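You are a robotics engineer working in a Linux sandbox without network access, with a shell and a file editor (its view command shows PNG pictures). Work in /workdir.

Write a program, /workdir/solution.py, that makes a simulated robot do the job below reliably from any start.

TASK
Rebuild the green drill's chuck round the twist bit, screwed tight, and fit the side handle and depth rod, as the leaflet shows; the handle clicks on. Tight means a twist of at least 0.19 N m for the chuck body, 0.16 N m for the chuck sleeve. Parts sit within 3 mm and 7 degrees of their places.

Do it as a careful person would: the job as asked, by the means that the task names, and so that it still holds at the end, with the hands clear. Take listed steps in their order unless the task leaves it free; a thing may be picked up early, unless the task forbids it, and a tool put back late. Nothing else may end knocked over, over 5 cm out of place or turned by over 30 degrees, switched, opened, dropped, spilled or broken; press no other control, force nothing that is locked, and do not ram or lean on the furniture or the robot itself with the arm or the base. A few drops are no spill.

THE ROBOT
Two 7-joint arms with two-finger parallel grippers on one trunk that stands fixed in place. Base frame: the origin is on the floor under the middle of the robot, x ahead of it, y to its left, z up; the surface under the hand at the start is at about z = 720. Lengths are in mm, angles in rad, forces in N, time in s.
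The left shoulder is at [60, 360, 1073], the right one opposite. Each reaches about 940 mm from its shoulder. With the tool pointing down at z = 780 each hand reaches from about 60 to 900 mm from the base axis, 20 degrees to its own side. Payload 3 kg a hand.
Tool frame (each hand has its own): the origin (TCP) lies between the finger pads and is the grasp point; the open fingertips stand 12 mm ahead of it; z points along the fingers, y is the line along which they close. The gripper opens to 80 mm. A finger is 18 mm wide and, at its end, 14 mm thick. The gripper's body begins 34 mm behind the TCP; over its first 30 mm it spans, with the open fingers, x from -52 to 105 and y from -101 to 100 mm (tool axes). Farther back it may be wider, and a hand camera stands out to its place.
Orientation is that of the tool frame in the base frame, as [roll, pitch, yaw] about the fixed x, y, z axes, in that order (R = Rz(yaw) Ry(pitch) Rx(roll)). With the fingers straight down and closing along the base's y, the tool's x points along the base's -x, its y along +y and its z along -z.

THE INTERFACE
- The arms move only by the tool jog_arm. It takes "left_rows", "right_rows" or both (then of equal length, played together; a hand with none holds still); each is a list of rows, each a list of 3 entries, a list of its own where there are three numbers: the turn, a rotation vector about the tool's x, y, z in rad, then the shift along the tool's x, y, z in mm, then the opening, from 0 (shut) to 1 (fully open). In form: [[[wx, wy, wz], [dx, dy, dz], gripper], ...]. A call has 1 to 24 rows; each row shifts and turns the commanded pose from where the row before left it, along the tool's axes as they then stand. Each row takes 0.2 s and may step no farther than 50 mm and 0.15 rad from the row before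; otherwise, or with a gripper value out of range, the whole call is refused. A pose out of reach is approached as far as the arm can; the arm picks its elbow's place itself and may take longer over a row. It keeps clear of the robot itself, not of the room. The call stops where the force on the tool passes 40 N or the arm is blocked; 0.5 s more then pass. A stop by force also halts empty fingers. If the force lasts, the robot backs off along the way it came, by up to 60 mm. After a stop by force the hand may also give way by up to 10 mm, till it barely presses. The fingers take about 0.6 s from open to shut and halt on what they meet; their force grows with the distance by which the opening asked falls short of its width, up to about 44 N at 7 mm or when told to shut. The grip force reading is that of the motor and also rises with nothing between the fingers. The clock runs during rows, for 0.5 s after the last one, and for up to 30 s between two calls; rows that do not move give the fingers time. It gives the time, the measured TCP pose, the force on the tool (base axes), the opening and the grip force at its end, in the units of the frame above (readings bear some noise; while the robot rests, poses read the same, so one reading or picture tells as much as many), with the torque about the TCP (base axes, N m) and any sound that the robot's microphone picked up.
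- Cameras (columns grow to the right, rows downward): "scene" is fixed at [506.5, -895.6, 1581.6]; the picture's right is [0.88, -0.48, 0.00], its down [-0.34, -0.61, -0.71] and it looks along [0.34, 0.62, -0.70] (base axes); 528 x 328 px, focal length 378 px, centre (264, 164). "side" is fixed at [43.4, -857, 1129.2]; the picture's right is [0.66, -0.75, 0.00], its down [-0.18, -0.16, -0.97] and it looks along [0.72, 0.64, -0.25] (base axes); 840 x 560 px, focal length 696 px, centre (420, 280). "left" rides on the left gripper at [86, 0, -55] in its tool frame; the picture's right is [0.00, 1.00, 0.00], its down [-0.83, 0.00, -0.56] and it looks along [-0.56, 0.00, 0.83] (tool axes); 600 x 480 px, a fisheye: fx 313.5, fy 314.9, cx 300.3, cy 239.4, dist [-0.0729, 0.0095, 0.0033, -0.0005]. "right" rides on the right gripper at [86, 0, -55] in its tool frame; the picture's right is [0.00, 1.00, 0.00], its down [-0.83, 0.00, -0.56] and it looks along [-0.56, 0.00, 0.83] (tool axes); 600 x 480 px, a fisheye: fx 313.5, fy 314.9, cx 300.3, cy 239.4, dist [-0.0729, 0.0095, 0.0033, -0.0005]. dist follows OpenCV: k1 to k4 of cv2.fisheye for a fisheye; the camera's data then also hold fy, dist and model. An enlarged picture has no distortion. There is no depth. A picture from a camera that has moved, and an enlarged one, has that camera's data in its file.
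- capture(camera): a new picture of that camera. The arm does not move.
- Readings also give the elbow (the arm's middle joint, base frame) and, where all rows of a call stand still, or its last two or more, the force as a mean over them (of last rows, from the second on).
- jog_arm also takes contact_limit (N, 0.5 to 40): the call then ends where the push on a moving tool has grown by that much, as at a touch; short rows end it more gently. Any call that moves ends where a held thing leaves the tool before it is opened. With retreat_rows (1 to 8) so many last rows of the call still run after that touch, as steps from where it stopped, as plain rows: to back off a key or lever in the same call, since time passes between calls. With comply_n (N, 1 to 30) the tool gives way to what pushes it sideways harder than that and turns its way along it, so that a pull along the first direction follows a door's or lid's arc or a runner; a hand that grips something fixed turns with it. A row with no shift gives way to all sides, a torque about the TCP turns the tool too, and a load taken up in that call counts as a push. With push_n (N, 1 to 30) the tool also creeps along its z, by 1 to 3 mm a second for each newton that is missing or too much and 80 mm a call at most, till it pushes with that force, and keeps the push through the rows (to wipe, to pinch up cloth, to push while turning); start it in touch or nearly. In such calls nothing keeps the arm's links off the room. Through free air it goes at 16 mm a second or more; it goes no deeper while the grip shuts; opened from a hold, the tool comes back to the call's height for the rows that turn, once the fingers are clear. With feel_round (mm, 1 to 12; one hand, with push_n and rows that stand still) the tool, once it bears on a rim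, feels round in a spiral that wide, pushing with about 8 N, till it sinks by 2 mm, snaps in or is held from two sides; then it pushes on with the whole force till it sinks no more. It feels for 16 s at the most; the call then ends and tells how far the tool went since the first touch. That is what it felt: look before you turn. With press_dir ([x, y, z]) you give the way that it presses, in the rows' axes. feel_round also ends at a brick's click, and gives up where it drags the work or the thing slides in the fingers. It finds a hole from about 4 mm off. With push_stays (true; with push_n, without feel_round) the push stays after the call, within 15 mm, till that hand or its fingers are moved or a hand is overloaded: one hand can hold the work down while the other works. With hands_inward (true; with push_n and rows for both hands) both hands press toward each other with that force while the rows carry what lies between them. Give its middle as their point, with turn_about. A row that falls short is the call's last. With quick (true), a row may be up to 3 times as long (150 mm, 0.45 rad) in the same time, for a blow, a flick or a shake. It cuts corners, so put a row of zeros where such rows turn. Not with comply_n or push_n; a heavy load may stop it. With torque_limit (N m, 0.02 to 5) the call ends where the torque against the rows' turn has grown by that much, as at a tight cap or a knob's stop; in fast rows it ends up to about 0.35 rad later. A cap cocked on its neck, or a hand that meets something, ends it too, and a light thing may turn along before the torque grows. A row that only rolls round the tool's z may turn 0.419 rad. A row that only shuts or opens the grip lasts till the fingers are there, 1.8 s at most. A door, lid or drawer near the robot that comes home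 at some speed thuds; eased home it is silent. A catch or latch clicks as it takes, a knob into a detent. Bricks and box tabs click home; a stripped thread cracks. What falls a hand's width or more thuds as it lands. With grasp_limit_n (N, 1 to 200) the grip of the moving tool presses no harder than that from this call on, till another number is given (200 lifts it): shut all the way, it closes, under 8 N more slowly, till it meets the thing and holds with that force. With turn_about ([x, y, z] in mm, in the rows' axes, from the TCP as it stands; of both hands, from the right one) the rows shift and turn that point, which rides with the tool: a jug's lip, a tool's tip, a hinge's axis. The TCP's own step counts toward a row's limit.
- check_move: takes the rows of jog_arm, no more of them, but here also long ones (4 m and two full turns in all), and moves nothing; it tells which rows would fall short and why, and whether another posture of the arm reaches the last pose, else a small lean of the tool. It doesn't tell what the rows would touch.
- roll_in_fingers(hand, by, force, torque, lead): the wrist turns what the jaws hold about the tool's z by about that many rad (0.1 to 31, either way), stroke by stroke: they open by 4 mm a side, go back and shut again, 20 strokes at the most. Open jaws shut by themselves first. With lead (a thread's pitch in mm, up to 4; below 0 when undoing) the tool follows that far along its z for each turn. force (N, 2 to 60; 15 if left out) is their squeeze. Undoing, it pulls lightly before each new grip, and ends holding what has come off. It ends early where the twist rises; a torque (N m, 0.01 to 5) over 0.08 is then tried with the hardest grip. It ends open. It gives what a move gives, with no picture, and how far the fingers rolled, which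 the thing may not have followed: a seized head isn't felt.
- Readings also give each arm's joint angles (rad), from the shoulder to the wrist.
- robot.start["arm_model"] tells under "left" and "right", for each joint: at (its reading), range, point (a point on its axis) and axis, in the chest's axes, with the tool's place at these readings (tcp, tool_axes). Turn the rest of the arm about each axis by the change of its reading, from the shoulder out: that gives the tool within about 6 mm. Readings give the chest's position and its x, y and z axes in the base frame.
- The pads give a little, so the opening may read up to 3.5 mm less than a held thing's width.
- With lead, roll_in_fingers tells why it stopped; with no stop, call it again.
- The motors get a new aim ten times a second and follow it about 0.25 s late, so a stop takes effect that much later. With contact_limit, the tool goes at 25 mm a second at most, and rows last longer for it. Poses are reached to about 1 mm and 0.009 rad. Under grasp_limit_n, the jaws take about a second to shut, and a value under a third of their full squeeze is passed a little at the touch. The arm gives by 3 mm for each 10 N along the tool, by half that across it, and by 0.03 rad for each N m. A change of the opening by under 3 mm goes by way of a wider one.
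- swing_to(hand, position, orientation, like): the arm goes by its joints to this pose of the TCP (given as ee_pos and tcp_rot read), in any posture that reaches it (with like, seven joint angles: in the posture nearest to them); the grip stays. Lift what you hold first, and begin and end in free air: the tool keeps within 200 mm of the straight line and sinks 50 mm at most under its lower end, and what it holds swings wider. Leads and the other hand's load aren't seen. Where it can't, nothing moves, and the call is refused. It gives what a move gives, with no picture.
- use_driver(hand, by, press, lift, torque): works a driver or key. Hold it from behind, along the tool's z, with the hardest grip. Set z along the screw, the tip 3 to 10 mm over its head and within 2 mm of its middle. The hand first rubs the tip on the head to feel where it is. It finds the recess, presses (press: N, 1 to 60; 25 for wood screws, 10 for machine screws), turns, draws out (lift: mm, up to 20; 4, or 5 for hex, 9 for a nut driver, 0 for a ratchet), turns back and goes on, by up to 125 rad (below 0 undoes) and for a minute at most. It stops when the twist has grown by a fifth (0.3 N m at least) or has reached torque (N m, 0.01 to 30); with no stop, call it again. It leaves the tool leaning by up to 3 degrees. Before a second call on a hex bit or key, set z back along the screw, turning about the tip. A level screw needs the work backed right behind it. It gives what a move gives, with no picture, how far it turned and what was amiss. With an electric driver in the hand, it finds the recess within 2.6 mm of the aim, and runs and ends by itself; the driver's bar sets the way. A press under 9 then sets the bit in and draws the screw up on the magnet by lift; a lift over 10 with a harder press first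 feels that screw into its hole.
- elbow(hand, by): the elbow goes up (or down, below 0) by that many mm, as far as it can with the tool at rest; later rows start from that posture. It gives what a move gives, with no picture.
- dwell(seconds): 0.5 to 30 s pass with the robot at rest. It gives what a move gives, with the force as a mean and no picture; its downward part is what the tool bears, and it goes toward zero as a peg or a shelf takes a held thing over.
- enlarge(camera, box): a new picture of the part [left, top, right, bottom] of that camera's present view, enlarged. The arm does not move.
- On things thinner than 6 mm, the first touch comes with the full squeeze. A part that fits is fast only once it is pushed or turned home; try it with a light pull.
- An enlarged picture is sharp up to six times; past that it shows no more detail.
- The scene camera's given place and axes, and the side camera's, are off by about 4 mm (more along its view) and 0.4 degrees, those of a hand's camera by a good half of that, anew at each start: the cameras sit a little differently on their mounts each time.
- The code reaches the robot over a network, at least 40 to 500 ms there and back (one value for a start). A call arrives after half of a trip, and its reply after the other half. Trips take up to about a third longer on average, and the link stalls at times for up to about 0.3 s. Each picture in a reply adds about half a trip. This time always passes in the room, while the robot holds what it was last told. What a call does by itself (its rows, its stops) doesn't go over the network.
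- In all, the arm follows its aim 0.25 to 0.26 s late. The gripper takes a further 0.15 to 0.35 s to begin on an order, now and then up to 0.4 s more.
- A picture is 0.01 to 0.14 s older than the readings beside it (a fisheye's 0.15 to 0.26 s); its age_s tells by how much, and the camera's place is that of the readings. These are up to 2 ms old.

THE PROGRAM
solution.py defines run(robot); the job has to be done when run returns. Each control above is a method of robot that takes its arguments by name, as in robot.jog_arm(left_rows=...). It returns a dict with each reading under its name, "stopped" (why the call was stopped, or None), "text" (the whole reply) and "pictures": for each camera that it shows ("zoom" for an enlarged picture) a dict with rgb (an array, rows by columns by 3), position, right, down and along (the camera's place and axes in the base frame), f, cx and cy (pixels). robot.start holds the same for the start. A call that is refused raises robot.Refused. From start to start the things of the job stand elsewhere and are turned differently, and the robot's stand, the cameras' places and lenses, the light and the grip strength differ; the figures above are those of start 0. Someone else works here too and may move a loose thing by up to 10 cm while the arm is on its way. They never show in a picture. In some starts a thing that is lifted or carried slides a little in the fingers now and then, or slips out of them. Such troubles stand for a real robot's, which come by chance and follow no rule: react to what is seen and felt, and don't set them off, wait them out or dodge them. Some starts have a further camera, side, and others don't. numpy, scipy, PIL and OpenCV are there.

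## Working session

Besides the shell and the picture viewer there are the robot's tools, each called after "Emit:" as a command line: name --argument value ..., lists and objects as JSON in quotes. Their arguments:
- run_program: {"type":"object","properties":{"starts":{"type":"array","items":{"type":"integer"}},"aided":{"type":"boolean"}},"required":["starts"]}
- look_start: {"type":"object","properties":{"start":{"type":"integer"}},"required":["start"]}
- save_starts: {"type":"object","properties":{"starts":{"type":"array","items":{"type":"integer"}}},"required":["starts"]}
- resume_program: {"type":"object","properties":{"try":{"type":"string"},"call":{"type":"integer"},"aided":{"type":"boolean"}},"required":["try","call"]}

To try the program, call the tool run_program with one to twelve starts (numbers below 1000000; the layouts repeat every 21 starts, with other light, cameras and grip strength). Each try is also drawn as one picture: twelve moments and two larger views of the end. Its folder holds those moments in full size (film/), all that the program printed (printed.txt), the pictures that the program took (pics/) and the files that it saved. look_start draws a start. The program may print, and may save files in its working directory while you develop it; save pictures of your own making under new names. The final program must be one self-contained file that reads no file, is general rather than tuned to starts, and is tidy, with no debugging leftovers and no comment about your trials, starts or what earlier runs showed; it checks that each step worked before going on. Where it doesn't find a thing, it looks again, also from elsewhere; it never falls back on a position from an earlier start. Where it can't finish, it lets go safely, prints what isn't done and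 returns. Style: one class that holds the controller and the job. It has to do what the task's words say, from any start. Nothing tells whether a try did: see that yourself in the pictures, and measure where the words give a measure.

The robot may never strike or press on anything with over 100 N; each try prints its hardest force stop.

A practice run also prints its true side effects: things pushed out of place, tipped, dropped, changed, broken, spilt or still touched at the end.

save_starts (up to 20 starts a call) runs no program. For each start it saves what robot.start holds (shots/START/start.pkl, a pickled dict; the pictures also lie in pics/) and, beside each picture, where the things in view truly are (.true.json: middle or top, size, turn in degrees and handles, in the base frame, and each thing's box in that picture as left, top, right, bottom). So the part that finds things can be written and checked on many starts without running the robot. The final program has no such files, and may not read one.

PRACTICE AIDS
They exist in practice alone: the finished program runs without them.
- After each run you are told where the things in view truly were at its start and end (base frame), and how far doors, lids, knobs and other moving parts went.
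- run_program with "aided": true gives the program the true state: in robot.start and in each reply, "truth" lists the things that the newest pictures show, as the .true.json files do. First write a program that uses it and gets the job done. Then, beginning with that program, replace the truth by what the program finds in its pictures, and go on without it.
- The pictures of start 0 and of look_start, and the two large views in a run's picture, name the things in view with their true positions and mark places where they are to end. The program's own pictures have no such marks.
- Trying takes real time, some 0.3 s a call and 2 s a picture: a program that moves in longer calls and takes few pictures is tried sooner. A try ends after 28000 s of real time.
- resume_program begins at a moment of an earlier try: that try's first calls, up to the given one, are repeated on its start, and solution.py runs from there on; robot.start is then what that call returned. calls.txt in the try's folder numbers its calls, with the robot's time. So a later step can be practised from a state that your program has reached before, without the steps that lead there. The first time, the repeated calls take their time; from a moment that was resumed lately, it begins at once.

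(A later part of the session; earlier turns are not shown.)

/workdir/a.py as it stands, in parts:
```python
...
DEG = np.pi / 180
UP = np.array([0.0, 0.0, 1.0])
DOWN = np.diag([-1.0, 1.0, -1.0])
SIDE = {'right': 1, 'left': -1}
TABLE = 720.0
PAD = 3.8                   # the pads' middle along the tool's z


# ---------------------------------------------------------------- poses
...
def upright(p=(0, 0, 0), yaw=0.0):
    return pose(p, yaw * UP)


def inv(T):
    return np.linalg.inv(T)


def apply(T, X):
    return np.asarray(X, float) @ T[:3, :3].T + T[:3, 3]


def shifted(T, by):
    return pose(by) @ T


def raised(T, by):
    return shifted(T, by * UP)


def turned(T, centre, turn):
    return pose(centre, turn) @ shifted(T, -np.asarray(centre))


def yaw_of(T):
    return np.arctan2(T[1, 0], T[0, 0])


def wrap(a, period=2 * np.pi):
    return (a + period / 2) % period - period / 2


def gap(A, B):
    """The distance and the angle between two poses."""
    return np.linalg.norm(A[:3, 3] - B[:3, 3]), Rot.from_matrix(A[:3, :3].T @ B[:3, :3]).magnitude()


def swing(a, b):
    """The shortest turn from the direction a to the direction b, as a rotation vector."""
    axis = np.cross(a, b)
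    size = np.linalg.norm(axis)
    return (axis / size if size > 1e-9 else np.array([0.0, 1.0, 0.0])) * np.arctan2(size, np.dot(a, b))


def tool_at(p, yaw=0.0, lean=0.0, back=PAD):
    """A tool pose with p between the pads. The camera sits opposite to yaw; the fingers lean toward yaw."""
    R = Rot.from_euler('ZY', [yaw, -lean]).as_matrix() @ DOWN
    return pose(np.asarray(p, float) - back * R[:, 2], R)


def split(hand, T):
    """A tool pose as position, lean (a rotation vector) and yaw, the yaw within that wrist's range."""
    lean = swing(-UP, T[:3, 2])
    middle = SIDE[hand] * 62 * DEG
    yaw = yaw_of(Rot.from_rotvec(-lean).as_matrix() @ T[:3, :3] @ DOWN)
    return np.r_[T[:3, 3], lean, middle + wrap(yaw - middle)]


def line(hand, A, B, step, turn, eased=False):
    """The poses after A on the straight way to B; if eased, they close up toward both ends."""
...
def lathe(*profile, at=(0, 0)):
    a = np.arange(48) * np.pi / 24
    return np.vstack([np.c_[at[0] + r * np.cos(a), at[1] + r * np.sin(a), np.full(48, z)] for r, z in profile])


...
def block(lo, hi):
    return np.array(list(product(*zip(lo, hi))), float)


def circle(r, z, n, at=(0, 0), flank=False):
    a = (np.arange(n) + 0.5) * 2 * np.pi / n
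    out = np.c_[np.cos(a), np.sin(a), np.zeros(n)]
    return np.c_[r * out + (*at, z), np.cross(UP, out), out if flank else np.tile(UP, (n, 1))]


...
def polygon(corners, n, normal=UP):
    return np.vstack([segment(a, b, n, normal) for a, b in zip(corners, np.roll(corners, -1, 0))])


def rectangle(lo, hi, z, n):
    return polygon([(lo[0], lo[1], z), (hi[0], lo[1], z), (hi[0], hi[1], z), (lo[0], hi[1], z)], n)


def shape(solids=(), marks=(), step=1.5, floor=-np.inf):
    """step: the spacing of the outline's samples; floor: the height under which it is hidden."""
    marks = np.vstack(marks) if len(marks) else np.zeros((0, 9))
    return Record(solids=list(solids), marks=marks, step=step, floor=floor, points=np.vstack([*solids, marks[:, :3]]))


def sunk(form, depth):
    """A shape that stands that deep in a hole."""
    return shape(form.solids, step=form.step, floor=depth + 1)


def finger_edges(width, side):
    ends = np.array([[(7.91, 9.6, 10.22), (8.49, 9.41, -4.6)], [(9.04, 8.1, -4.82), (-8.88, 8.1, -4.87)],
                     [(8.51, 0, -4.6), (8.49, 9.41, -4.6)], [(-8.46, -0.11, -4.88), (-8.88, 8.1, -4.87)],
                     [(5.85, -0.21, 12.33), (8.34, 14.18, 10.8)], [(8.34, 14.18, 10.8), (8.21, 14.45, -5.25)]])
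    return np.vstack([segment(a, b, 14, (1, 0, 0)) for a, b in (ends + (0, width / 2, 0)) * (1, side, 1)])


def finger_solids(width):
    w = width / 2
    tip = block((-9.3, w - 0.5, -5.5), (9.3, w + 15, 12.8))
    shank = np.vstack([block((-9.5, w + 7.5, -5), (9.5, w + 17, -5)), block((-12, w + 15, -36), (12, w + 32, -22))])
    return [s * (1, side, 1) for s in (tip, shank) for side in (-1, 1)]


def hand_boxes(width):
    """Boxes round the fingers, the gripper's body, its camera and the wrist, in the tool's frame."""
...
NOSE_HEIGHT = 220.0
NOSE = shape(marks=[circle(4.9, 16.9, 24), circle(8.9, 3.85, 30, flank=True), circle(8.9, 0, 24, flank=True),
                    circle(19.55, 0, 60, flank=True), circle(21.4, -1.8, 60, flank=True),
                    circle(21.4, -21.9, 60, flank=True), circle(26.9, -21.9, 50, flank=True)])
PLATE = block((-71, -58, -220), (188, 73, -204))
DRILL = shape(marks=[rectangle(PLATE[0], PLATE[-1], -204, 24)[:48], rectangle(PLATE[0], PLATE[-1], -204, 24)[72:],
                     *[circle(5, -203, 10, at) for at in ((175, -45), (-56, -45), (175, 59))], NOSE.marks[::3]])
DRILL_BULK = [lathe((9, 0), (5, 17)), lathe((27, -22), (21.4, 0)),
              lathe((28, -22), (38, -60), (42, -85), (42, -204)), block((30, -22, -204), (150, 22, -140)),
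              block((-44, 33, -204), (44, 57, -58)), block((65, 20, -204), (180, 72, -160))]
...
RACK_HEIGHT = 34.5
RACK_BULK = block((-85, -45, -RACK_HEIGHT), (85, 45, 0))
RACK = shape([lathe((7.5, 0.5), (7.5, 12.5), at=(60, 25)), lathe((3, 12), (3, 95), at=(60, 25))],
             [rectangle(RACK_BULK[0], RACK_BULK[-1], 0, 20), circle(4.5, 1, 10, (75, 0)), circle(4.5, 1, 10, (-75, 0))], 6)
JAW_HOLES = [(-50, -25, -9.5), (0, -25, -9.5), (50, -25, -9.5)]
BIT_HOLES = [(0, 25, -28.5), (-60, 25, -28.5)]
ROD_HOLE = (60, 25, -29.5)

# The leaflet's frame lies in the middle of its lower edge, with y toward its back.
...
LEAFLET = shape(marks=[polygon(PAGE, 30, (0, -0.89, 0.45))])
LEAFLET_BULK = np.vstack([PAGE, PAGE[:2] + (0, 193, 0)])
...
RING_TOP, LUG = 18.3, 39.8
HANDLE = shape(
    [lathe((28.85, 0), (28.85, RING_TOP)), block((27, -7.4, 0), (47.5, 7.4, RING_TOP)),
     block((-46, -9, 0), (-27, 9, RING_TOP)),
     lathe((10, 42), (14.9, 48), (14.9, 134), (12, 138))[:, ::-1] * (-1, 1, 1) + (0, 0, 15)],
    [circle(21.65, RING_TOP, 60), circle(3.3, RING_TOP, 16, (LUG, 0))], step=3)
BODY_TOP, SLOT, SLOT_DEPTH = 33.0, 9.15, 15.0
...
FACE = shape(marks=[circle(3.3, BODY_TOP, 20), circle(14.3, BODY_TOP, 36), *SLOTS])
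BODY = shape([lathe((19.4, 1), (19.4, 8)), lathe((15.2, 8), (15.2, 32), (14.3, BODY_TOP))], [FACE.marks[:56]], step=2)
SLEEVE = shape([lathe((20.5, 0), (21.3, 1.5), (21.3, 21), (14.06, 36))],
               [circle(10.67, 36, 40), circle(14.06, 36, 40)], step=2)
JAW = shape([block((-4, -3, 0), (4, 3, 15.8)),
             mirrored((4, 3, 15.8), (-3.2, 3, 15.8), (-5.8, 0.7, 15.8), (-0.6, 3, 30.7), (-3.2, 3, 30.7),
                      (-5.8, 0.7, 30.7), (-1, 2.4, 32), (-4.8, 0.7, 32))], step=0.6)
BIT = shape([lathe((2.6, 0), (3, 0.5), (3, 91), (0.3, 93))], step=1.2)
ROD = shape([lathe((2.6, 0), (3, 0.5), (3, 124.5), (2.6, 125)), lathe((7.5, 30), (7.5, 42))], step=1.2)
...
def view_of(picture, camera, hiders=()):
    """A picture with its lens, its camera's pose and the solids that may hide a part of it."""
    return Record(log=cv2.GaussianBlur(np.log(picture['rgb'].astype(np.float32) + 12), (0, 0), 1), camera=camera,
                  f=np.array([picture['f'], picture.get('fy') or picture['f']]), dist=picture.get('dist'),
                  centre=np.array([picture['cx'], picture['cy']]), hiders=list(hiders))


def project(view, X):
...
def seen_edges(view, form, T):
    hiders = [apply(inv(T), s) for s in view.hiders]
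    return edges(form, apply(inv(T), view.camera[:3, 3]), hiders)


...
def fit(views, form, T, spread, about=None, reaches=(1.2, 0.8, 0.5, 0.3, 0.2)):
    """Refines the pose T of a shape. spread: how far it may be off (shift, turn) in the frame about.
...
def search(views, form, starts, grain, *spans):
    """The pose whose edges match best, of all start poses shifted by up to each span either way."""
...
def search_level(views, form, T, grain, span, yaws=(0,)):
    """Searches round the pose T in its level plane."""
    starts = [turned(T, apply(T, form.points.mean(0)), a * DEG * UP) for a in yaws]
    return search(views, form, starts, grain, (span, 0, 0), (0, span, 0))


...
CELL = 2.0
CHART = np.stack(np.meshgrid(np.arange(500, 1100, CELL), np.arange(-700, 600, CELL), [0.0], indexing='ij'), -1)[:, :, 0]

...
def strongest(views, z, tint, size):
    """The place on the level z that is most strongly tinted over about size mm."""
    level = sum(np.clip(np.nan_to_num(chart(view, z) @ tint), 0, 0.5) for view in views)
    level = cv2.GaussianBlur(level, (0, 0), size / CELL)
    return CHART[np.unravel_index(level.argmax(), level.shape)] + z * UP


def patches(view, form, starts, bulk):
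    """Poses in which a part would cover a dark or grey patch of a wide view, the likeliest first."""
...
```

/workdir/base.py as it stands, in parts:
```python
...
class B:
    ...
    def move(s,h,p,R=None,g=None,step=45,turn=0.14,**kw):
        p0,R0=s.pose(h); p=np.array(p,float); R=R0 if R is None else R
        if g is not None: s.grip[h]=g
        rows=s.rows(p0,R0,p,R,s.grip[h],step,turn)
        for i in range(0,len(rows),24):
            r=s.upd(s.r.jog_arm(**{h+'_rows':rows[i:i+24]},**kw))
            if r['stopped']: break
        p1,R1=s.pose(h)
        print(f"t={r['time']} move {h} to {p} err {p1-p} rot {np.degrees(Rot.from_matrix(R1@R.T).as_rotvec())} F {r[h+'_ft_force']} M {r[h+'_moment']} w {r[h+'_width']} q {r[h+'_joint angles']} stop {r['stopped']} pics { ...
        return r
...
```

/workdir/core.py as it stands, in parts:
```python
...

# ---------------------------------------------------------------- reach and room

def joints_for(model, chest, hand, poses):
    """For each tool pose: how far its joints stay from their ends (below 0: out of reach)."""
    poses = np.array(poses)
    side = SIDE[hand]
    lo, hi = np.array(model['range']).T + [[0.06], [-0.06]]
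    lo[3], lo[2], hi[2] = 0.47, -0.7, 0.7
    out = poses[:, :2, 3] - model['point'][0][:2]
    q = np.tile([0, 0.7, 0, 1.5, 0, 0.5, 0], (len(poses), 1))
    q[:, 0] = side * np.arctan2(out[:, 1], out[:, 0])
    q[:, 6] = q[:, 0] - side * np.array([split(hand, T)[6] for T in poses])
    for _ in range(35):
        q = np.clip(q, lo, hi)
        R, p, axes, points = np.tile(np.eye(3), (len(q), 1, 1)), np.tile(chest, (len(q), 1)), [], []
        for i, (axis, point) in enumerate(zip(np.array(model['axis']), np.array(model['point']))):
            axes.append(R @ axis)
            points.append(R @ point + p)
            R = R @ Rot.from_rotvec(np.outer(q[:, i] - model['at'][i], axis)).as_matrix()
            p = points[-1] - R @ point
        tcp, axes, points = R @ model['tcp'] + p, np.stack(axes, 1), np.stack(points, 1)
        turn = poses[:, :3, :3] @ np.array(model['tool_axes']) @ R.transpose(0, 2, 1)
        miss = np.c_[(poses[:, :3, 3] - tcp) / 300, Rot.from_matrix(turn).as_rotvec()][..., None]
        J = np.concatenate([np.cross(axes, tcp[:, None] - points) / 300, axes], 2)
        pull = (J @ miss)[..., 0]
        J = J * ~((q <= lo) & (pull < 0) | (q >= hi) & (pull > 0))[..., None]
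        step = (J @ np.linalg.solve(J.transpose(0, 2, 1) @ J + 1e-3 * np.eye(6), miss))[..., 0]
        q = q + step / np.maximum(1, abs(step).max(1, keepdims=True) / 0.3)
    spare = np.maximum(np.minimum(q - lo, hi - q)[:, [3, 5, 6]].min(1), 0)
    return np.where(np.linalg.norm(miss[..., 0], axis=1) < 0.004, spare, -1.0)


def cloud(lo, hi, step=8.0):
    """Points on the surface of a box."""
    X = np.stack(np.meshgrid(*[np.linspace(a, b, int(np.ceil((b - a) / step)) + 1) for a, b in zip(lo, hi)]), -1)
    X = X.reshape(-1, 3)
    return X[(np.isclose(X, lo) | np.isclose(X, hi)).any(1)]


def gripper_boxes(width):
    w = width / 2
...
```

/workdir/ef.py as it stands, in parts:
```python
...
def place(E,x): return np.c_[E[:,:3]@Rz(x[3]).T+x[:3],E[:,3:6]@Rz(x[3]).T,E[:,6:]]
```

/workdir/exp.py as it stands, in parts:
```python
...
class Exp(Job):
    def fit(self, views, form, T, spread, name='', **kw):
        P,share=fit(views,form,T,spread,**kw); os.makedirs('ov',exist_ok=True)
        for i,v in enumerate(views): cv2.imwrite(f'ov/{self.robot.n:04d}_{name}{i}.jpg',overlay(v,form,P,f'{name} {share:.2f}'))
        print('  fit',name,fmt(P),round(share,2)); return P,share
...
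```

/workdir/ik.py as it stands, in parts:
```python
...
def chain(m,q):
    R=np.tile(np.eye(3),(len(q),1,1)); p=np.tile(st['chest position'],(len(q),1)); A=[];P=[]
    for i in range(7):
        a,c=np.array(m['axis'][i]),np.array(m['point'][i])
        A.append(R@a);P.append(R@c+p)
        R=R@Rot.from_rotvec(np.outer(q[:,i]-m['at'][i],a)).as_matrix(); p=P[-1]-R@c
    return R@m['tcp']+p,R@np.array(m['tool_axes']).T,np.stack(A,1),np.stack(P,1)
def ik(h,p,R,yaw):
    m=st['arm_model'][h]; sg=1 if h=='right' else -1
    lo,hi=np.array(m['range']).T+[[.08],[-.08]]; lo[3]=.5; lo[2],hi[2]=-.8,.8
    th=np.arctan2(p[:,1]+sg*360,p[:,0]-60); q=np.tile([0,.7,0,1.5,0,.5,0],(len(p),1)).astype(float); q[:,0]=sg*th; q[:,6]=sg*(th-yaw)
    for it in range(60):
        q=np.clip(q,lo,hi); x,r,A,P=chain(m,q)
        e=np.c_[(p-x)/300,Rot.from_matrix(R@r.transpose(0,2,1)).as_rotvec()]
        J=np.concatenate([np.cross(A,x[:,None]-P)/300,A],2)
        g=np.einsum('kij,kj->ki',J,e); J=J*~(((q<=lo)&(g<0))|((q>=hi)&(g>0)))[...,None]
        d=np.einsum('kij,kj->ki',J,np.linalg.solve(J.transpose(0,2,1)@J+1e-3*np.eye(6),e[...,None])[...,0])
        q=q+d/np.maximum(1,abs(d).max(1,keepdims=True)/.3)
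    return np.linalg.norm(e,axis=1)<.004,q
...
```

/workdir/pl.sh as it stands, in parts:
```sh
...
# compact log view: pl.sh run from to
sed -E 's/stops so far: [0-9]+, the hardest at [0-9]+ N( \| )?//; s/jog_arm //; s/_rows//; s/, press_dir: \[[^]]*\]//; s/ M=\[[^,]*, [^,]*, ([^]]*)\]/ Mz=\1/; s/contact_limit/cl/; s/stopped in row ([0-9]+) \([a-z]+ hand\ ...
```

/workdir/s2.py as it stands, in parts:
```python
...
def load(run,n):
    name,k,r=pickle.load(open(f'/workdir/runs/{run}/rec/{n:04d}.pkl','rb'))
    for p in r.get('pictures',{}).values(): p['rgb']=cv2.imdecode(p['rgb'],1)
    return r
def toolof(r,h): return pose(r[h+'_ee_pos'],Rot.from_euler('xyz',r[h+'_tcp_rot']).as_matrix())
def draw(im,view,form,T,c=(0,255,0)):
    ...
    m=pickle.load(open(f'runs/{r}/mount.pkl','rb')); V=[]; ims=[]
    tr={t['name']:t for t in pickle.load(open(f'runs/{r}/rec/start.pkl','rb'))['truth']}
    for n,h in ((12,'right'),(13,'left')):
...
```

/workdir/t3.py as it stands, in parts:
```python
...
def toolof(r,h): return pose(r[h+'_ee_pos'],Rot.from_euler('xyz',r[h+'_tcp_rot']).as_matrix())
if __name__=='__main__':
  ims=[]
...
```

View /workdir/tmp/m.png

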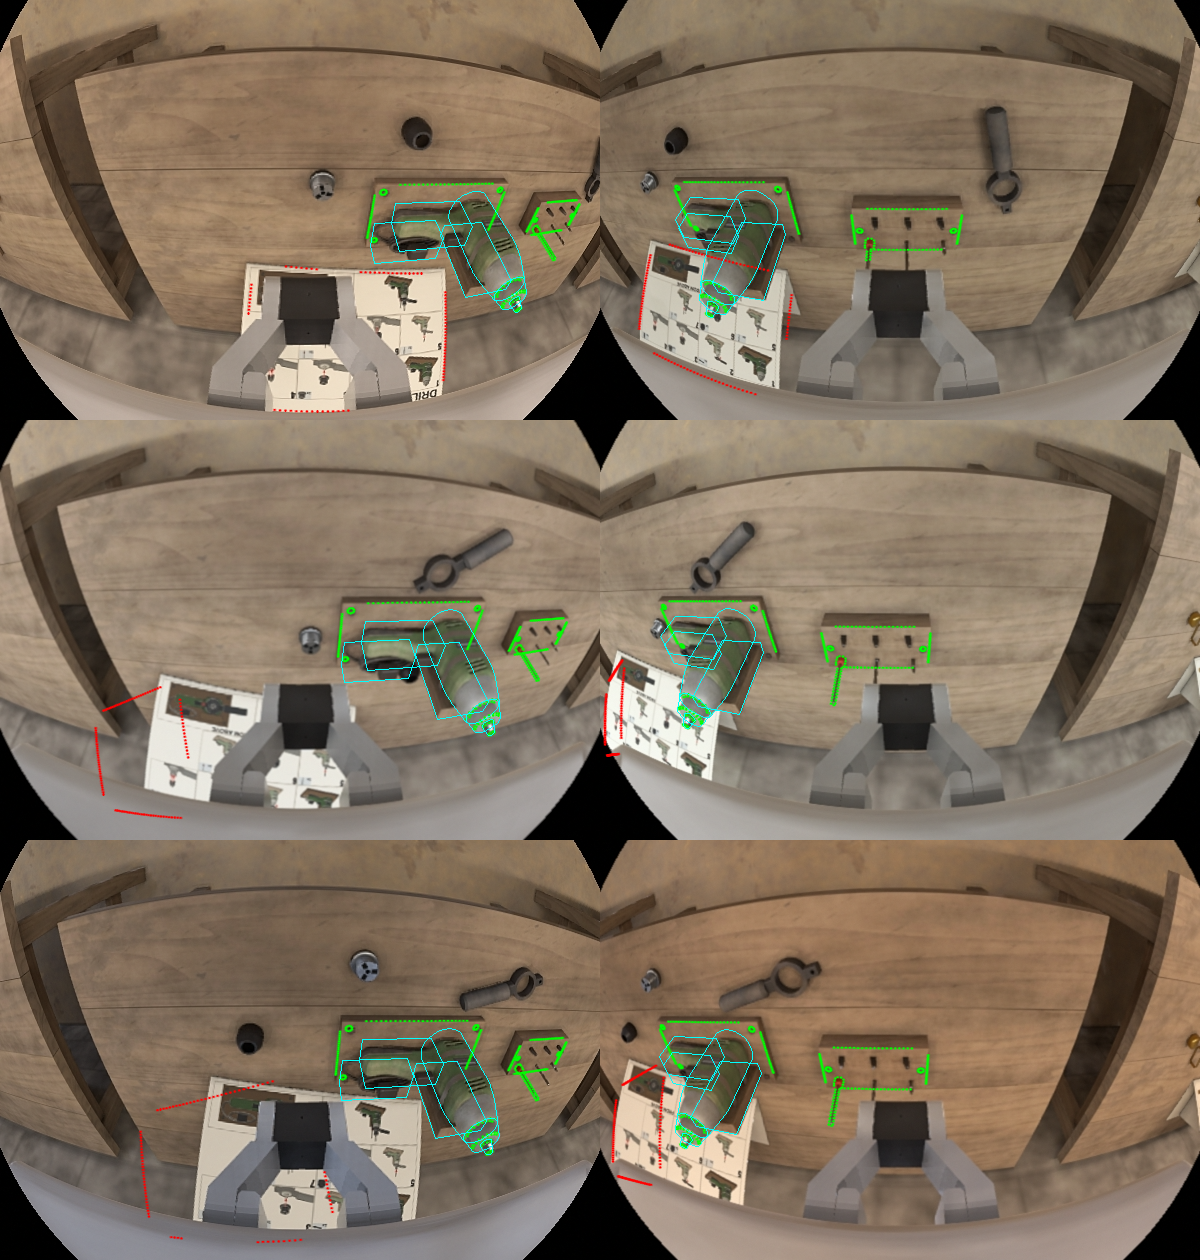

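```bash
cd /workdir && df -h . | tail -1 && python - <<'E'
s=open('a.py').read()
s=s.replace('''    lean = swing(-UP, T[:3, 2])
    middle = SIDE[hand] * 62 * DEG
    yaw = yaw_of(Rot.from_rotvec(-lean).as_matrix() @ T[:3, :3] @ DOWN)
    return np.r_[T[:3, 3], lean, middle + wrap(yaw - middle)]
''','''    return np.r_[T[:3, 3], swing(-UP, T[:3, 2]), wrist_yaw(hand, T)]
''').replace('''def split(hand, T):
    """A tool pose as position, lean (a rotation vector) and yaw, the yaw within that wrist's range."""
''','''def wrist_yaw(hand, T):
    """The yaw of one or more tool poses, within that wrist's range."""
    middle = SIDE[hand] * 62 * DEG
    return middle + wrap(np.arctan2(-T[..., 1, 0] - T[..., 0, 1], T[..., 1, 1] - T[..., 0, 0]) - middle)


def split(hand, T):
    """A tool pose as position, lean (a rotation vector) and yaw."""
''')
s=s.replace('''def rectangle(lo, hi, z, n):
    return polygon([(lo[0], lo[1], z), (hi[0], lo[1], z), (hi[0], hi[1], z), (lo[0], hi[1], z)], n)
''','''def rectangle(lo, hi, z, n, flank=False):
    E = polygon([(lo[0], lo[1], z), (hi[0], lo[1], z), (hi[0], hi[1], z), (lo[0], hi[1], z)], n)
    return np.c_[E[:, :6], np.cross(E[:, 3:6], UP)] if flank else E
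''')
a=s.index("DRILL = shape("); b=s.index("DRILL_BULK")
s=s[:a]+'''DRILL = shape(marks=[np.delete(rectangle(PLATE[0], PLATE[-1], -204, 24), np.s_[48:72], 0), NOSE.marks[::3],
                     *[circle(5, -203, 10, at) for at in ((175, -45), (-56, -45), (175, 59))]])
'''+s[b:]
s=s.replace("block((30, -22, -204), (150, 22, -140))","block((30, -24, -204), (160, 24, -135))")
a=s.index("RACK = shape("); b=s.index("JAW_HOLES")
s=s[:a]+'''RACK = shape([lathe((7.5, 0.5), (7.5, 12.5), at=(60, 25)), lathe((3, 12), (3, 95), at=(60, 25)),
              *[lathe((4, 0), (3, 22), at=(x, -25)) for x in (-50, 0, 50)]],
             [rectangle(RACK_BULK[0], RACK_BULK[-1], 0, 20), rectangle(RACK_BULK[0], RACK_BULK[-1], -RACK_HEIGHT, 20, True),
              circle(4.5, 1, 10, (75, 0)), circle(4.5, 1, 10, (-75, 0))], step=6)
'''+s[b:]
s=s.replace("np.arange(500, 1100, CELL), np.arange(-700, 600, CELL)","np.arange(500, 1000, CELL), np.arange(-680, 540, CELL)")
s+='''

# ---------------------------------------------------------------- reach and room

def postures(model, chest, hand, poses):
    """For each tool pose: how far the joints stay from their ends (-1: out of reach), and their places."""
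    poses = np.array(poses)
    lo, hi = np.array(model['range']).T + [[0.06], [-0.06]]
    lo[3], lo[2], hi[2] = 0.47, -0.7, 0.7
    out = poses[:, :2, 3] - model['point'][0][:2]
    q = np.tile([0, 0.7, 0, 1.5, 0, 0.5, 0], (len(poses), 1))
    q[:, 0] = SIDE[hand] * np.arctan2(out[:, 1], out[:, 0])
    q[:, 6] = q[:, 0] - SIDE[hand] * wrist_yaw(hand, poses)
    for _ in range(30):
        q = np.clip(q, lo, hi)
        R, p, axes, points = np.tile(np.eye(3), (len(q), 1, 1)), np.tile(chest, (len(q), 1)), [], []
        for i, (axis, point) in enumerate(zip(np.array(model['axis']), np.array(model['point']))):
            axes.append(R @ axis)
            points.append(R @ point + p)
            R = R @ Rot.from_rotvec(np.outer(q[:, i] - model['at'][i], axis)).as_matrix()
            p = points[-1] - R @ point
        tcp, axes, points = R @ model['tcp'] + p, np.stack(axes, 1), np.stack(points, 1)
        turn = poses[:, :3, :3] @ np.array(model['tool_axes']) @ R.transpose(0, 2, 1)
        miss = np.c_[(poses[:, :3, 3] - tcp) / 300, Rot.from_matrix(turn).as_rotvec()][..., None]
        reached = np.linalg.norm(miss[..., 0], axis=1) < 0.004
        if reached.all():
            break
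        J = np.concatenate([np.cross(axes, tcp[:, None] - points) / 300, axes], 2)
        pull = (J @ miss)[..., 0]
        J = J * ~((q <= lo) & (pull < 0) | (q >= hi) & (pull > 0))[..., None]
        step = (J @ np.linalg.solve(J.transpose(0, 2, 1) @ J + 1e-3 * np.eye(6), miss))[..., 0]
        q = q + step / np.maximum(1, abs(step).max(1, keepdims=True) / 0.3)
    spare = np.maximum(np.minimum(q - lo, hi - q)[:, [3, 5, 6]].min(1), 0)
    return np.where(reached, spare, -1.0), points


def skin(solids, step):
    """Points on the surface of convex solids, about step apart."""
    found = []
    for solid in solids:
        for a, b, c in solid[ConvexHull(solid).simplices]:
            n = int(np.linalg.norm([b - a, c - a], axis=1).max() / step) + 2
            s, t = np.array(np.triu_indices(n + 1)) / n
            found.append(a + np.outer(s, b - a) + np.outer(1 - t, c - a))
    X = np.vstack(found)
    return X[np.unique(np.round(X / step), axis=0, return_index=True)[1]]


def room(T, boxes, points):
    """The least distance, up to 25 mm, from boxes that ride at T to the points. The table counts for less."""
    middle, half = boxes.mean(1), (boxes[:, 1] - boxes[:, 0]) / 2
    least = min(25.0, 2 + ((apply(T, middle)[:, 2] - half @ abs(T[2, :3])).min() - TABLE) / 2.5)
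    X = apply(inv(T), points)
    X = X[((X > boxes.min((0, 1)) - 25) & (X < boxes.max((0, 1)) + 25)).all(1)]
    if len(X):
        least = min(least, np.sqrt((np.maximum(abs(X[:, None] - middle) - half, 0) ** 2).sum(2).min()))
    return least


def cheapest_route(nodes, length, cost):
    """The cheapest chain from the first node to the second. A leg is costed only once it looks worth it."""
    weight = np.array([[length(a, b) for b in nodes] for a in nodes])
    costed = set()
    while True:
        total, before = shortest_path(weight, indices=1, return_predecessors=True)
        if np.isinf(total[0]):
            return None
        chain = [0]
        while chain[-1] != 1:
            chain.append(before[chain[-1]])
        legs = set(zip(chain, chain[1:])) - costed
        if not legs:
            return [nodes[i] for i in chain[1:]]
        for i, k in legs:
            weight[i, k] = weight[k, i] = weight[i, k] + cost(nodes[i], nodes[k])
            costed |= {(i, k), (k, i)}


# ---------------------------------------------------------------- the parts

def grips(point, width, leans=(0,), yaws=(0, 180), back=PAD, final=False):
    """Ways to grip a part, in its own frame. With a final one it can be put in its place."""
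    return [Record(pose=tool_at(point, yaw * DEG, lean * DEG, back), width=width, final=final)
            for yaw in yaws for lean in leans]


def resting(form, up):
    """The pose of a part that lies on the table with its direction up upward."""
    T = pose(turn=swing(np.array(up) / np.linalg.norm(up), UP))
    return raised(T, TABLE - apply(T, form.points)[:, 2].min())


def new_part(name, form, ways, ups, round_part=True):
    return Record(name=name, form=form, grips=ways, rests=[resting(form, up) for up in ups], round=round_part,
                  spins=[upright(yaw=a * DEG) for a in (range(0, 360, 15) if round_part else [0])],
                  skin=skin(form.solids, 4), boxes=np.array([(s.min(0), s.max(0)) for s in form.solids]),
                  pose=None, depth=0.0, last_seen=None)


def new_parts():
    """The handle, the chuck body, the three jaws, the bit, the sleeve and the rod."""
    leans = (-40, -20, 0, 20, 40)
    handle = grips((0, 0, 12.5), 57.5, yaws=(180, 160, 200), final=True) + grips((-62, 0, 16), 30, leans)
    body = grips((0, 0, 23.5), 30.5, yaws=[0], final=True) + grips((0, 0, 23.5), 30.5, (-45, -25, 25), [0])
    jaw = grips((3, 0, 21), 6, final=True) + grips((-0.9, 0, 20.5), 9.8, yaws=(90, 270))
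    bit = grips((0, 0, 72), 6, (35, 42, 50), [0], final=True)
    sleeve = grips((0, 0, 15), 42.5, [-52], [0], 6, True) + grips((0, 0, 14), 42.5, (-30, 0, 30), [0])
    rod = grips((0, 0, 108), 6, (35, 42, 50), [0], final=True)
    return [new_part('side handle', HANDLE, handle, [UP], False), new_part('chuck body', BODY, body, [UP]),
            *[new_part('chuck jaw', JAW, jaw, [UP], False) for _ in range(3)], new_part('twist bit', BIT, bit, []),
            new_part('chuck sleeve', SLEEVE, sleeve, [UP]), new_part('depth rod', ROD, rod, [])]
'''
open('a.py','w').write(s)
E
cat > s3.py <<'E'
import pickle,time
from a import *
np.set_printoptions(precision=1, suppress=True, linewidth=220)
ims=[]
for n in range(20):
    st=pickle.load(open(f'shots/{n}/start.pkl','rb')); p=st['pictures']['scene']
    v=view_of(p,pose(p['position'],np.transpose([p['right'],p['down'],p['along']])))
    off=100 if n in(1,7,8,9,15,17) else 50 if n in (4,13,19) else 0
    D=upright((780,-130+off,940),-90*DEG); t0=time.time()
    G=D@pose((200,170,-220))
    L=search([v],LEAFLET,[G@upright(yaw=a*DEG) for a in range(-24,25,4)],9,350*D[:3,0],110*D[:3,1])
    L,s=fit([v],LEAFLET,L,(10,10,3,0,0,.1),reaches=(20,12,12))
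    print(n,L[:3,3],round(yaw_of(L)/DEG),round(s,2),round(time.time()-t0,1),p['position'])
    im=p['rgb'][:,:,::-1].copy()
    for u,w in project(v,apply(L,LEAFLET.marks[:,:3])): cv2.circle(im,(int(u),int(w)),2,(0,0,255),-1)
    ims.append(cv2.resize(im,(320,200),interpolation=cv2.INTER_AREA))
cv2.imwrite('tmp/m.png',np.vstack([np.hstack(ims[i:i+5]) for i in range(0,20,5)]))
E
python s3.py
```

```text
/dev/vda        252G  2.2G   79G   3% /
0 [ 932.4 -462.1  720.9] -88 1.0 1.5 [ 506.5 -895.6 1581.6]
1 [ 974.3 -263.6  719.9] -97 0.92 1.8 [ 264.9 1415.6 1837.4]
2 [ 968.5 -440.   724.8] -93 0.91 2.1 [ 497.6 -886.5 1589.2]
3 [ 888.5 -408.6  718.8] -90 0.88 2.1 [ 208.8 -697.9 1625.2]
4 [ 961.8 -430.3  721.4] -104 0.91 2.3 [ 489.2  382.5 1722.7]
5 [ 968.  -458.1  721.8] -79 0.91 2.3 [   60.5 -1075.5  1719.4]
6 [ 966.6 -512.6  721. ] -99 0.88 2.3 [ 410.7 -961.8 1468.4]
7 [ 960.6 -274.   720.6] -96 0.87 2.3 [ 551.5  566.6 1598.8]
8 [1005.  -288.4  720.7] -92 0.86 2.2 [ 514.   524.8 1654. ]
9 [ 901.5 -393.   721.6] -105 0.89 2.3 [  90.2 -611.5 1495.4]
10 [ 864.3 -381.   720.3] -100 0.98 2.3 [ 123.4 -730.6 1406.6]
11 [ 951.8 -420.1  722.9] -85 0.88 2.0 [  195.3 -1146.3  1748.7]
12 [1035.3 -435.1  720.5] -90 0.91 2.4 [ 391.8  278.9 1718.9]
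13 [ 899.8 -285.5  722. ] -100 0.91 2.6 [ 230.9 -866.5 1847.7]
14 [ 944.2 -317.4  721.2] -99 0.86 2.2 [ 496.6  442.5 1621.7]
15 [ 884.  -284.8  722.6] -85 1.0 2.5 [  360.2 -1119.6  1578.9]
16 [ 881.7 -368.2  725.3] -102 0.92 2.4 [ 254.4 -828.  1423.9]
17 [ 997.9 -392.2  720.4] -89 1.0 2.4 [ 411.6 -690.4 1732.7]
18 [ 965.5 -389.9  720.9] -104 0.9 2.6 [ 129.7 -613.8 1598.2]
19 [ 958.6 -379.8  719.6] -75 1.0 2.3 [  311.4 -1058.4  1871. ]
```

View /workdir/tmp/m.png

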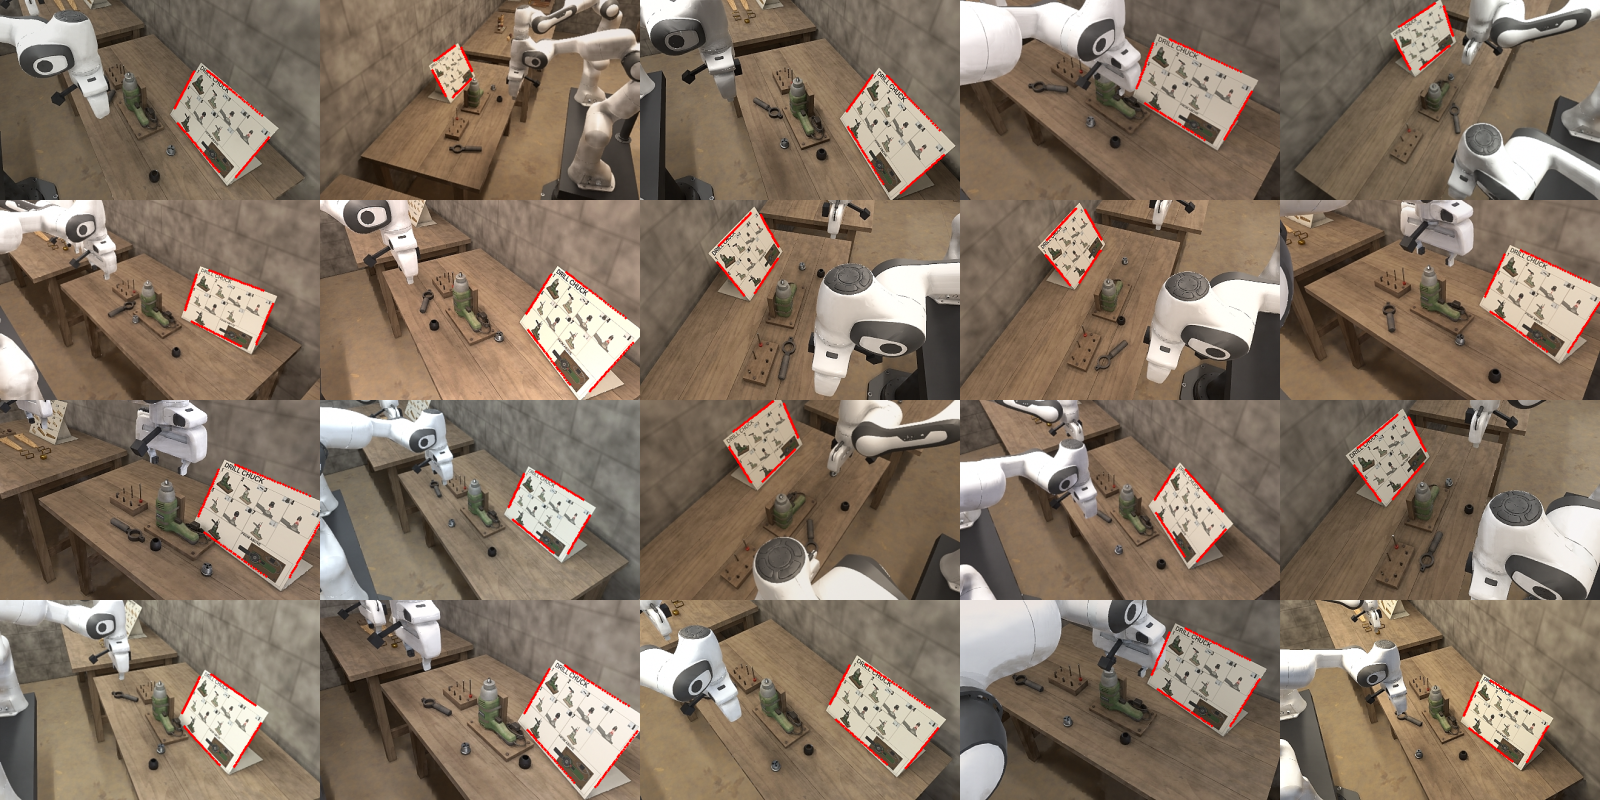

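```bash
cd /workdir && python - <<'E'
s=open('a.py').read()
s=s.replace("least = min(25.0, 2 + ((apply(T, middle)[:, 2] - half @ abs(T[2, :3])).min() - TABLE) / 2.5)","least = min(25.0, LEAST_ROOM + ((apply(T, middle)[:, 2] - half @ abs(T[2, :3])).min() - TABLE) / 2.5)")
s=s.replace('''PAD = 3.8                   # the pads' middle along the tool's z
''','''PAD = 3.8                   # the pads' middle along the tool's z
LEAST_ROOM = 3.0            # what the hand keeps from things that it is not to touch
''')
open('a.py','w').write(s)
E
cat > b.py <<'E'


# ---------------------------------------------------------------- the robot at work

MOUNT = pose((85.5, 0, -55), [[0, -0.8268, -0.5624], [1, 0, 0], [0, -0.5624, 0.8268]])
HOME = {hand: tool_at((480, -380 * side, 1030)) for hand, side in SIDE.items()}
LOOKOUTS = [('right', tool_at((540, -330, 1060))), ('left', tool_at((540, 220, 1060))),
            ('right', tool_at((830, -290, 1020), 95 * DEG)), ('right', tool_at((580, -100, 1040))),
            ('left', tool_at((760, 190, 1020), -70 * DEG)), ('right', tool_at((660, -480, 1000))),
            ('left', tool_at((600, 330, 1000)))]
DETOURS = [(0, 0, 45), (0, 0, 130), (0, 0, 240), (-60, 0, 0), (-150, 0, 0), (-70, 0, 70), (-150, 0, 130), (-150, 0, 270)]


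class Job:
    """Drives both arms through the job. A step that goes wrong raises RuntimeError and is tried again."""

    def __init__(self, robot):
        self.robot = robot
        self.state = dict(robot.start)
        self.at_rest = False
        self.opening = dict.fromkeys(SIDE, 80.0)
        self.mount = dict.fromkeys(SIDE, MOUNT)
        self.parts = new_parts()
        self.handle, self.body, *self.jaws, self.bit, self.sleeve, self.rod = self.parts
        self.held = self.drill = None
        self.bulk, self.fixtures = [], np.zeros((1, 3))

    # ------------------------------------------------------------ moving

    def call(self, control, **arguments):
        """Calls a control and keeps its readings; notices when the held part is lost."""
        reply = getattr(self.robot, control)(**arguments)
        self.state.update(reply)
        self.at_rest = control in ('dwell', 'capture', 'enlarge')
        held = self.held
        if held and ('left the tool' in (reply.get('stopped') or '') or self.width(held.hand) < held.grip.width / 2):
            held.part.last_seen = apply(self.tool(held.hand) @ held.hold, held.part.skin.mean(0))
            self.held = None
            raise RuntimeError(f'the {held.part.name} slipped out of the fingers')
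        return reply

    def tool(self, hand):
        return pose(self.state[hand + '_ee_pos'], Rot.from_euler('xyz', self.state[hand + '_tcp_rot']).as_matrix())

    def width(self, hand):
        return self.state[hand + '_width']

    def jog(self, hand, steps, **options):
        """Moves by steps in the tool's own frame. Returns why it stopped, if a stop was asked for."""
        rows = [[Rot.from_matrix(D[:3, :3]).as_rotvec().tolist(), D[:3, 3].tolist(), self.opening[hand] / 80]
                for D in steps]
        for i in range(0, len(rows), 24):
            stopped = self.call('jog_arm', **{hand + '_rows': rows[i:i + 24]}, **options)['stopped']
            if stopped and not options:
                raise RuntimeError(f'the {hand} hand met something')
            if stopped:
                return stopped
        return None

    def play(self, hand, poses, **options):
        return self.jog(hand, [inv(A) @ B for A, B in zip([self.tool(hand), *poses], poses)], **options)

    def go(self, hand, goal, step=10.0, **options):
        return self.play(hand, line(hand, self.tool(hand), goal, step, 0.06), **options)

    def lift(self, hand, by, step=10.0):
        self.go(hand, raised(self.tool(hand), by), step)

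    def settle(self, hand, goal, within=0.5):
        """Goes to a near pose, and corrects what the joints' friction leaves over."""
        for _ in range(5):
            far, askew = gap(self.tool(hand), goal)
            if np.linalg.norm((self.tool(hand) - goal)[:2, 3]) < within and far < 1.5 and askew < 0.5 * DEG:
                break
            self.go(hand, goal)

    def grip(self, hand, width, squeeze=200):
        self.opening[hand] = min(width, 80.0)
        self.jog(hand, [pose()], grasp_limit_n=squeeze)
        return self.width(hand)

    def press(self, hand, force, **options):
        self.jog(hand, [pose()] * 4, push_n=force, press_dir=(-self.tool(hand)[2, :3]).tolist(), **options)

    def obstacles(self, but=None):
        standing = [part for part in self.parts if part.pose is not None and part is not but]
        return np.vstack([self.fixtures, *[apply(part.pose, part.skin) for part in standing]])

    def clearance(self, hand, poses, width, points):
        """The room round the arm and its load at each tool pose (-1: out of reach), and the joints' spare."""
        spare, joints = postures(self.robot.start['arm_model'][hand], self.state['chest position'], hand, poses)
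        rooms, boxes, tree = np.full(len(poses), -1.0), hand_boxes(width), cKDTree(points[::3])
        for i in np.flatnonzero(spare >= 0):
            arm = np.vstack([np.linspace(joints[i, 4], end, 6) for end in (apply(poses[i], (0, 0, -207)), joints[i, 3])])
            rooms[i] = min(room(poses[i], boxes, points), max(0, tree.query(arm, distance_upper_bound=90)[0].min() - 62))
            if self.held and self.held.hand == hand:
                rooms[i] = min(rooms[i], room(poses[i] @ self.held.hold, self.held.part.boxes, points))
        return rooms, spare

    def travel(self, hand, goal):
        """Goes to a pose by a route that keeps clear of everything; the other hand makes way first."""
        if goal is not HOME[hand]:
            self.park('left' if hand == 'right' else 'right')
        ends, points = [self.tool(hand), goal], self.obstacles()
        width = self.width(hand) if self.held and self.held.hand == hand else self.opening[hand]
        nodes = ends + [shifted(T, by) for T in ends for by in DETOURS]
        rooms = self.clearance(hand, nodes, width, points)[0]
        nodes = ends + [T for T, free in zip(nodes[2:], rooms[2:]) if free >= LEAST_ROOM]

        def length(A, B):
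            d = split(hand, B) - split(hand, A)
            return 50 + max(np.linalg.norm(d[:3]), 300 * np.linalg.norm(d[3:]))

        def cost(A, B):
            poses = line(hand, A, B, 14, 0.1)
            free = self.clearance(hand, poses, width, points)[0]
            wanted = [min(20, *(r + 0.15 * gap(T, end)[0] for r, end in zip(rooms, ends))) for T in poses]
            if free.min() < min(1, rooms[0]):
                return np.inf
            return 30 * np.maximum(wanted - free - 1, 0).sum()

        route = cheapest_route(nodes, length, cost)
        if route is None:
            raise RuntimeError(f'the {hand} hand has no free way')
        self.play(hand, [T for A, B in zip([ends[0], *route], route) for T in line(hand, A, B, 47, 0.14, eased=True)])
        far, askew = gap(self.tool(hand), goal)
        if far > 10 or askew > 4 * DEG:
            raise RuntimeError(f'the {hand} hand fell short of its aim')

    def park(self, hand):
        """Takes a hand home and lets its elbow come back to the middle."""
        if gap(self.tool(hand), HOME[hand])[0] > 15:
            self.travel(hand, HOME[hand])
            if abs(self.state[hand + '_joint angles'][2]) > 0.3:
                self.call('swing_to', hand=hand, position=HOME[hand][:3, 3].tolist(), orientation=[np.pi, 0, np.pi],
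                          like=[0, -0.2, 0, 2.4, 0, 0.9, 0])

    # ------------------------------------------------------------ seeing

    def picture(self, hand, control, **arguments):
        if not self.at_rest:
            self.call('dwell', seconds=0.5)
        T = self.tool(hand)
        picture = self.call(control, camera=hand, **arguments)['pictures']['zoom' if arguments else hand]
        return view_of(picture, T @ self.mount[hand], [apply(T, s) for s in finger_solids(self.width(hand))])

    def zoom(self, hand, X, margin=6.0):
        """Enlarged views of the points X: one, or one of each end if they spread far."""
        lens = view_of(self.robot.start['pictures'][hand], self.tool(hand) @ self.mount[hand])
        uv = project(lens, X)
        along = uv[:, np.ptp(uv, axis=0).argmax()]
        along = along - along.min()
        groups = [uv] if along.max() < 220 else [uv[along < 0.42 * along.max()], uv[along > 0.58 * along.max()]]
        views = []
        for uv in groups:
            half = np.ptp(uv, axis=0).max() / 2 + margin * lens.f[0] / np.linalg.norm(X.mean(0) - lens.camera[:3, 3])
            half = np.clip(half, 45, 200)
            middle = np.clip((uv.min(0) + uv.max(0)) / 2, half, np.array(lens.log.shape[1::-1]) - half)
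            views.append(self.picture(hand, 'enlarge', box=[int(v) for v in (*(middle - half), *(middle + half))]))
        return views

    def calibrate(self, hand):
        """Finds how the hand's camera sits on its mount from the edges of the fingers."""
        for width in (56, 48, 64):
            fingers = [finger_edges(self.grip(hand, width), side) for side in (-1, 1)]
            T, form = self.tool(hand), shape(marks=fingers)
            views = [view for E in fingers for view in self.zoom(hand, apply(T, E[:, :3]))]
            for view in views:
                view.hiders = []
            guess = search(views, form, [T], 0.7, *(views[0].camera[:3, :3] * (5, 5, 10)).T)
            seen, share = fit(views, form, guess, [4] * 3 + [0.003] * 3, T, (1.5, 1, 0.6, 0.4, 0.3, 0.2, 0.2))
            if share > 0.55:
                self.mount[hand] = inv(seen) @ views[0].camera
                return
            self.go(hand, shifted(T, (-20, 0, 0)))
        raise RuntimeError(f"the {hand} hand's camera does not show its fingers")

    def measure(self, hand, form, P, span, yaws=(0,), height=0.3, tilt=0.0):
        """The pose of a thing that stands within span of the pose P, and how well it is borne out."""
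        X = apply(P, skin(form.solids, 5) if form.solids else form.points)
        views = self.zoom(hand, X[X[:, 2] > P[2, 3] + form.floor], span + 2)
        P = search_level(views, form, P, max(0.45, span / 11), span, yaws)
        return fit(views, form, P, (3, 3, height, tilt, tilt, 0.1 if len(yaws) > 1 else 0))

    def check_hold(self):
        """Measures how the held part sits in the fingers."""
        held = self.held
        T, form = self.tool(held.hand), held.part.form
        views = self.zoom(held.hand, apply(T @ held.hold, held.part.skin))
        pads = T @ pose((0, 0, PAD))
        for span, turns in ((3.5, (0, -3, 3)), (9, range(-18, 19, 3))):
            starts = [turned(T @ held.hold, pads[:3, 3], a * DEG * T[:3, 1]) for a in turns]
            P = search(views, form, starts, span / 7, span * T[:3, 0], span * T[:3, 2])
            P, share = fit(views, form, P, (1.5, 0.4, 1.5, 0.01, 0.05, 0.03), pads)
            if share > 0.5:
                held.hold = inv(T) @ P
                return

    def spot(self, hand, parts, view=None):
        """Looks for loose parts from where the hand is."""
        view = view or self.picture(hand, 'capture')
        for part in parts:
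            bulk = self.bulk + [apply(p.pose, s) for p in self.parts if p.pose is not None for s in p.form.solids]
            starts = [upright(yaw=a * DEG) @ rest for rest in part.rests
                      for a in ([0] if part.round and abs(rest[2, 2]) > 0.99 else range(0, 360, 10))]
            tried = []
            for _, place, P in patches(view, part.form, starts, bulk):
                if len(tried) == 3 or part.pose is not None:
                    break
                if all(np.linalg.norm(place - other) > 25 for other in tried):
                    tried.append(place)
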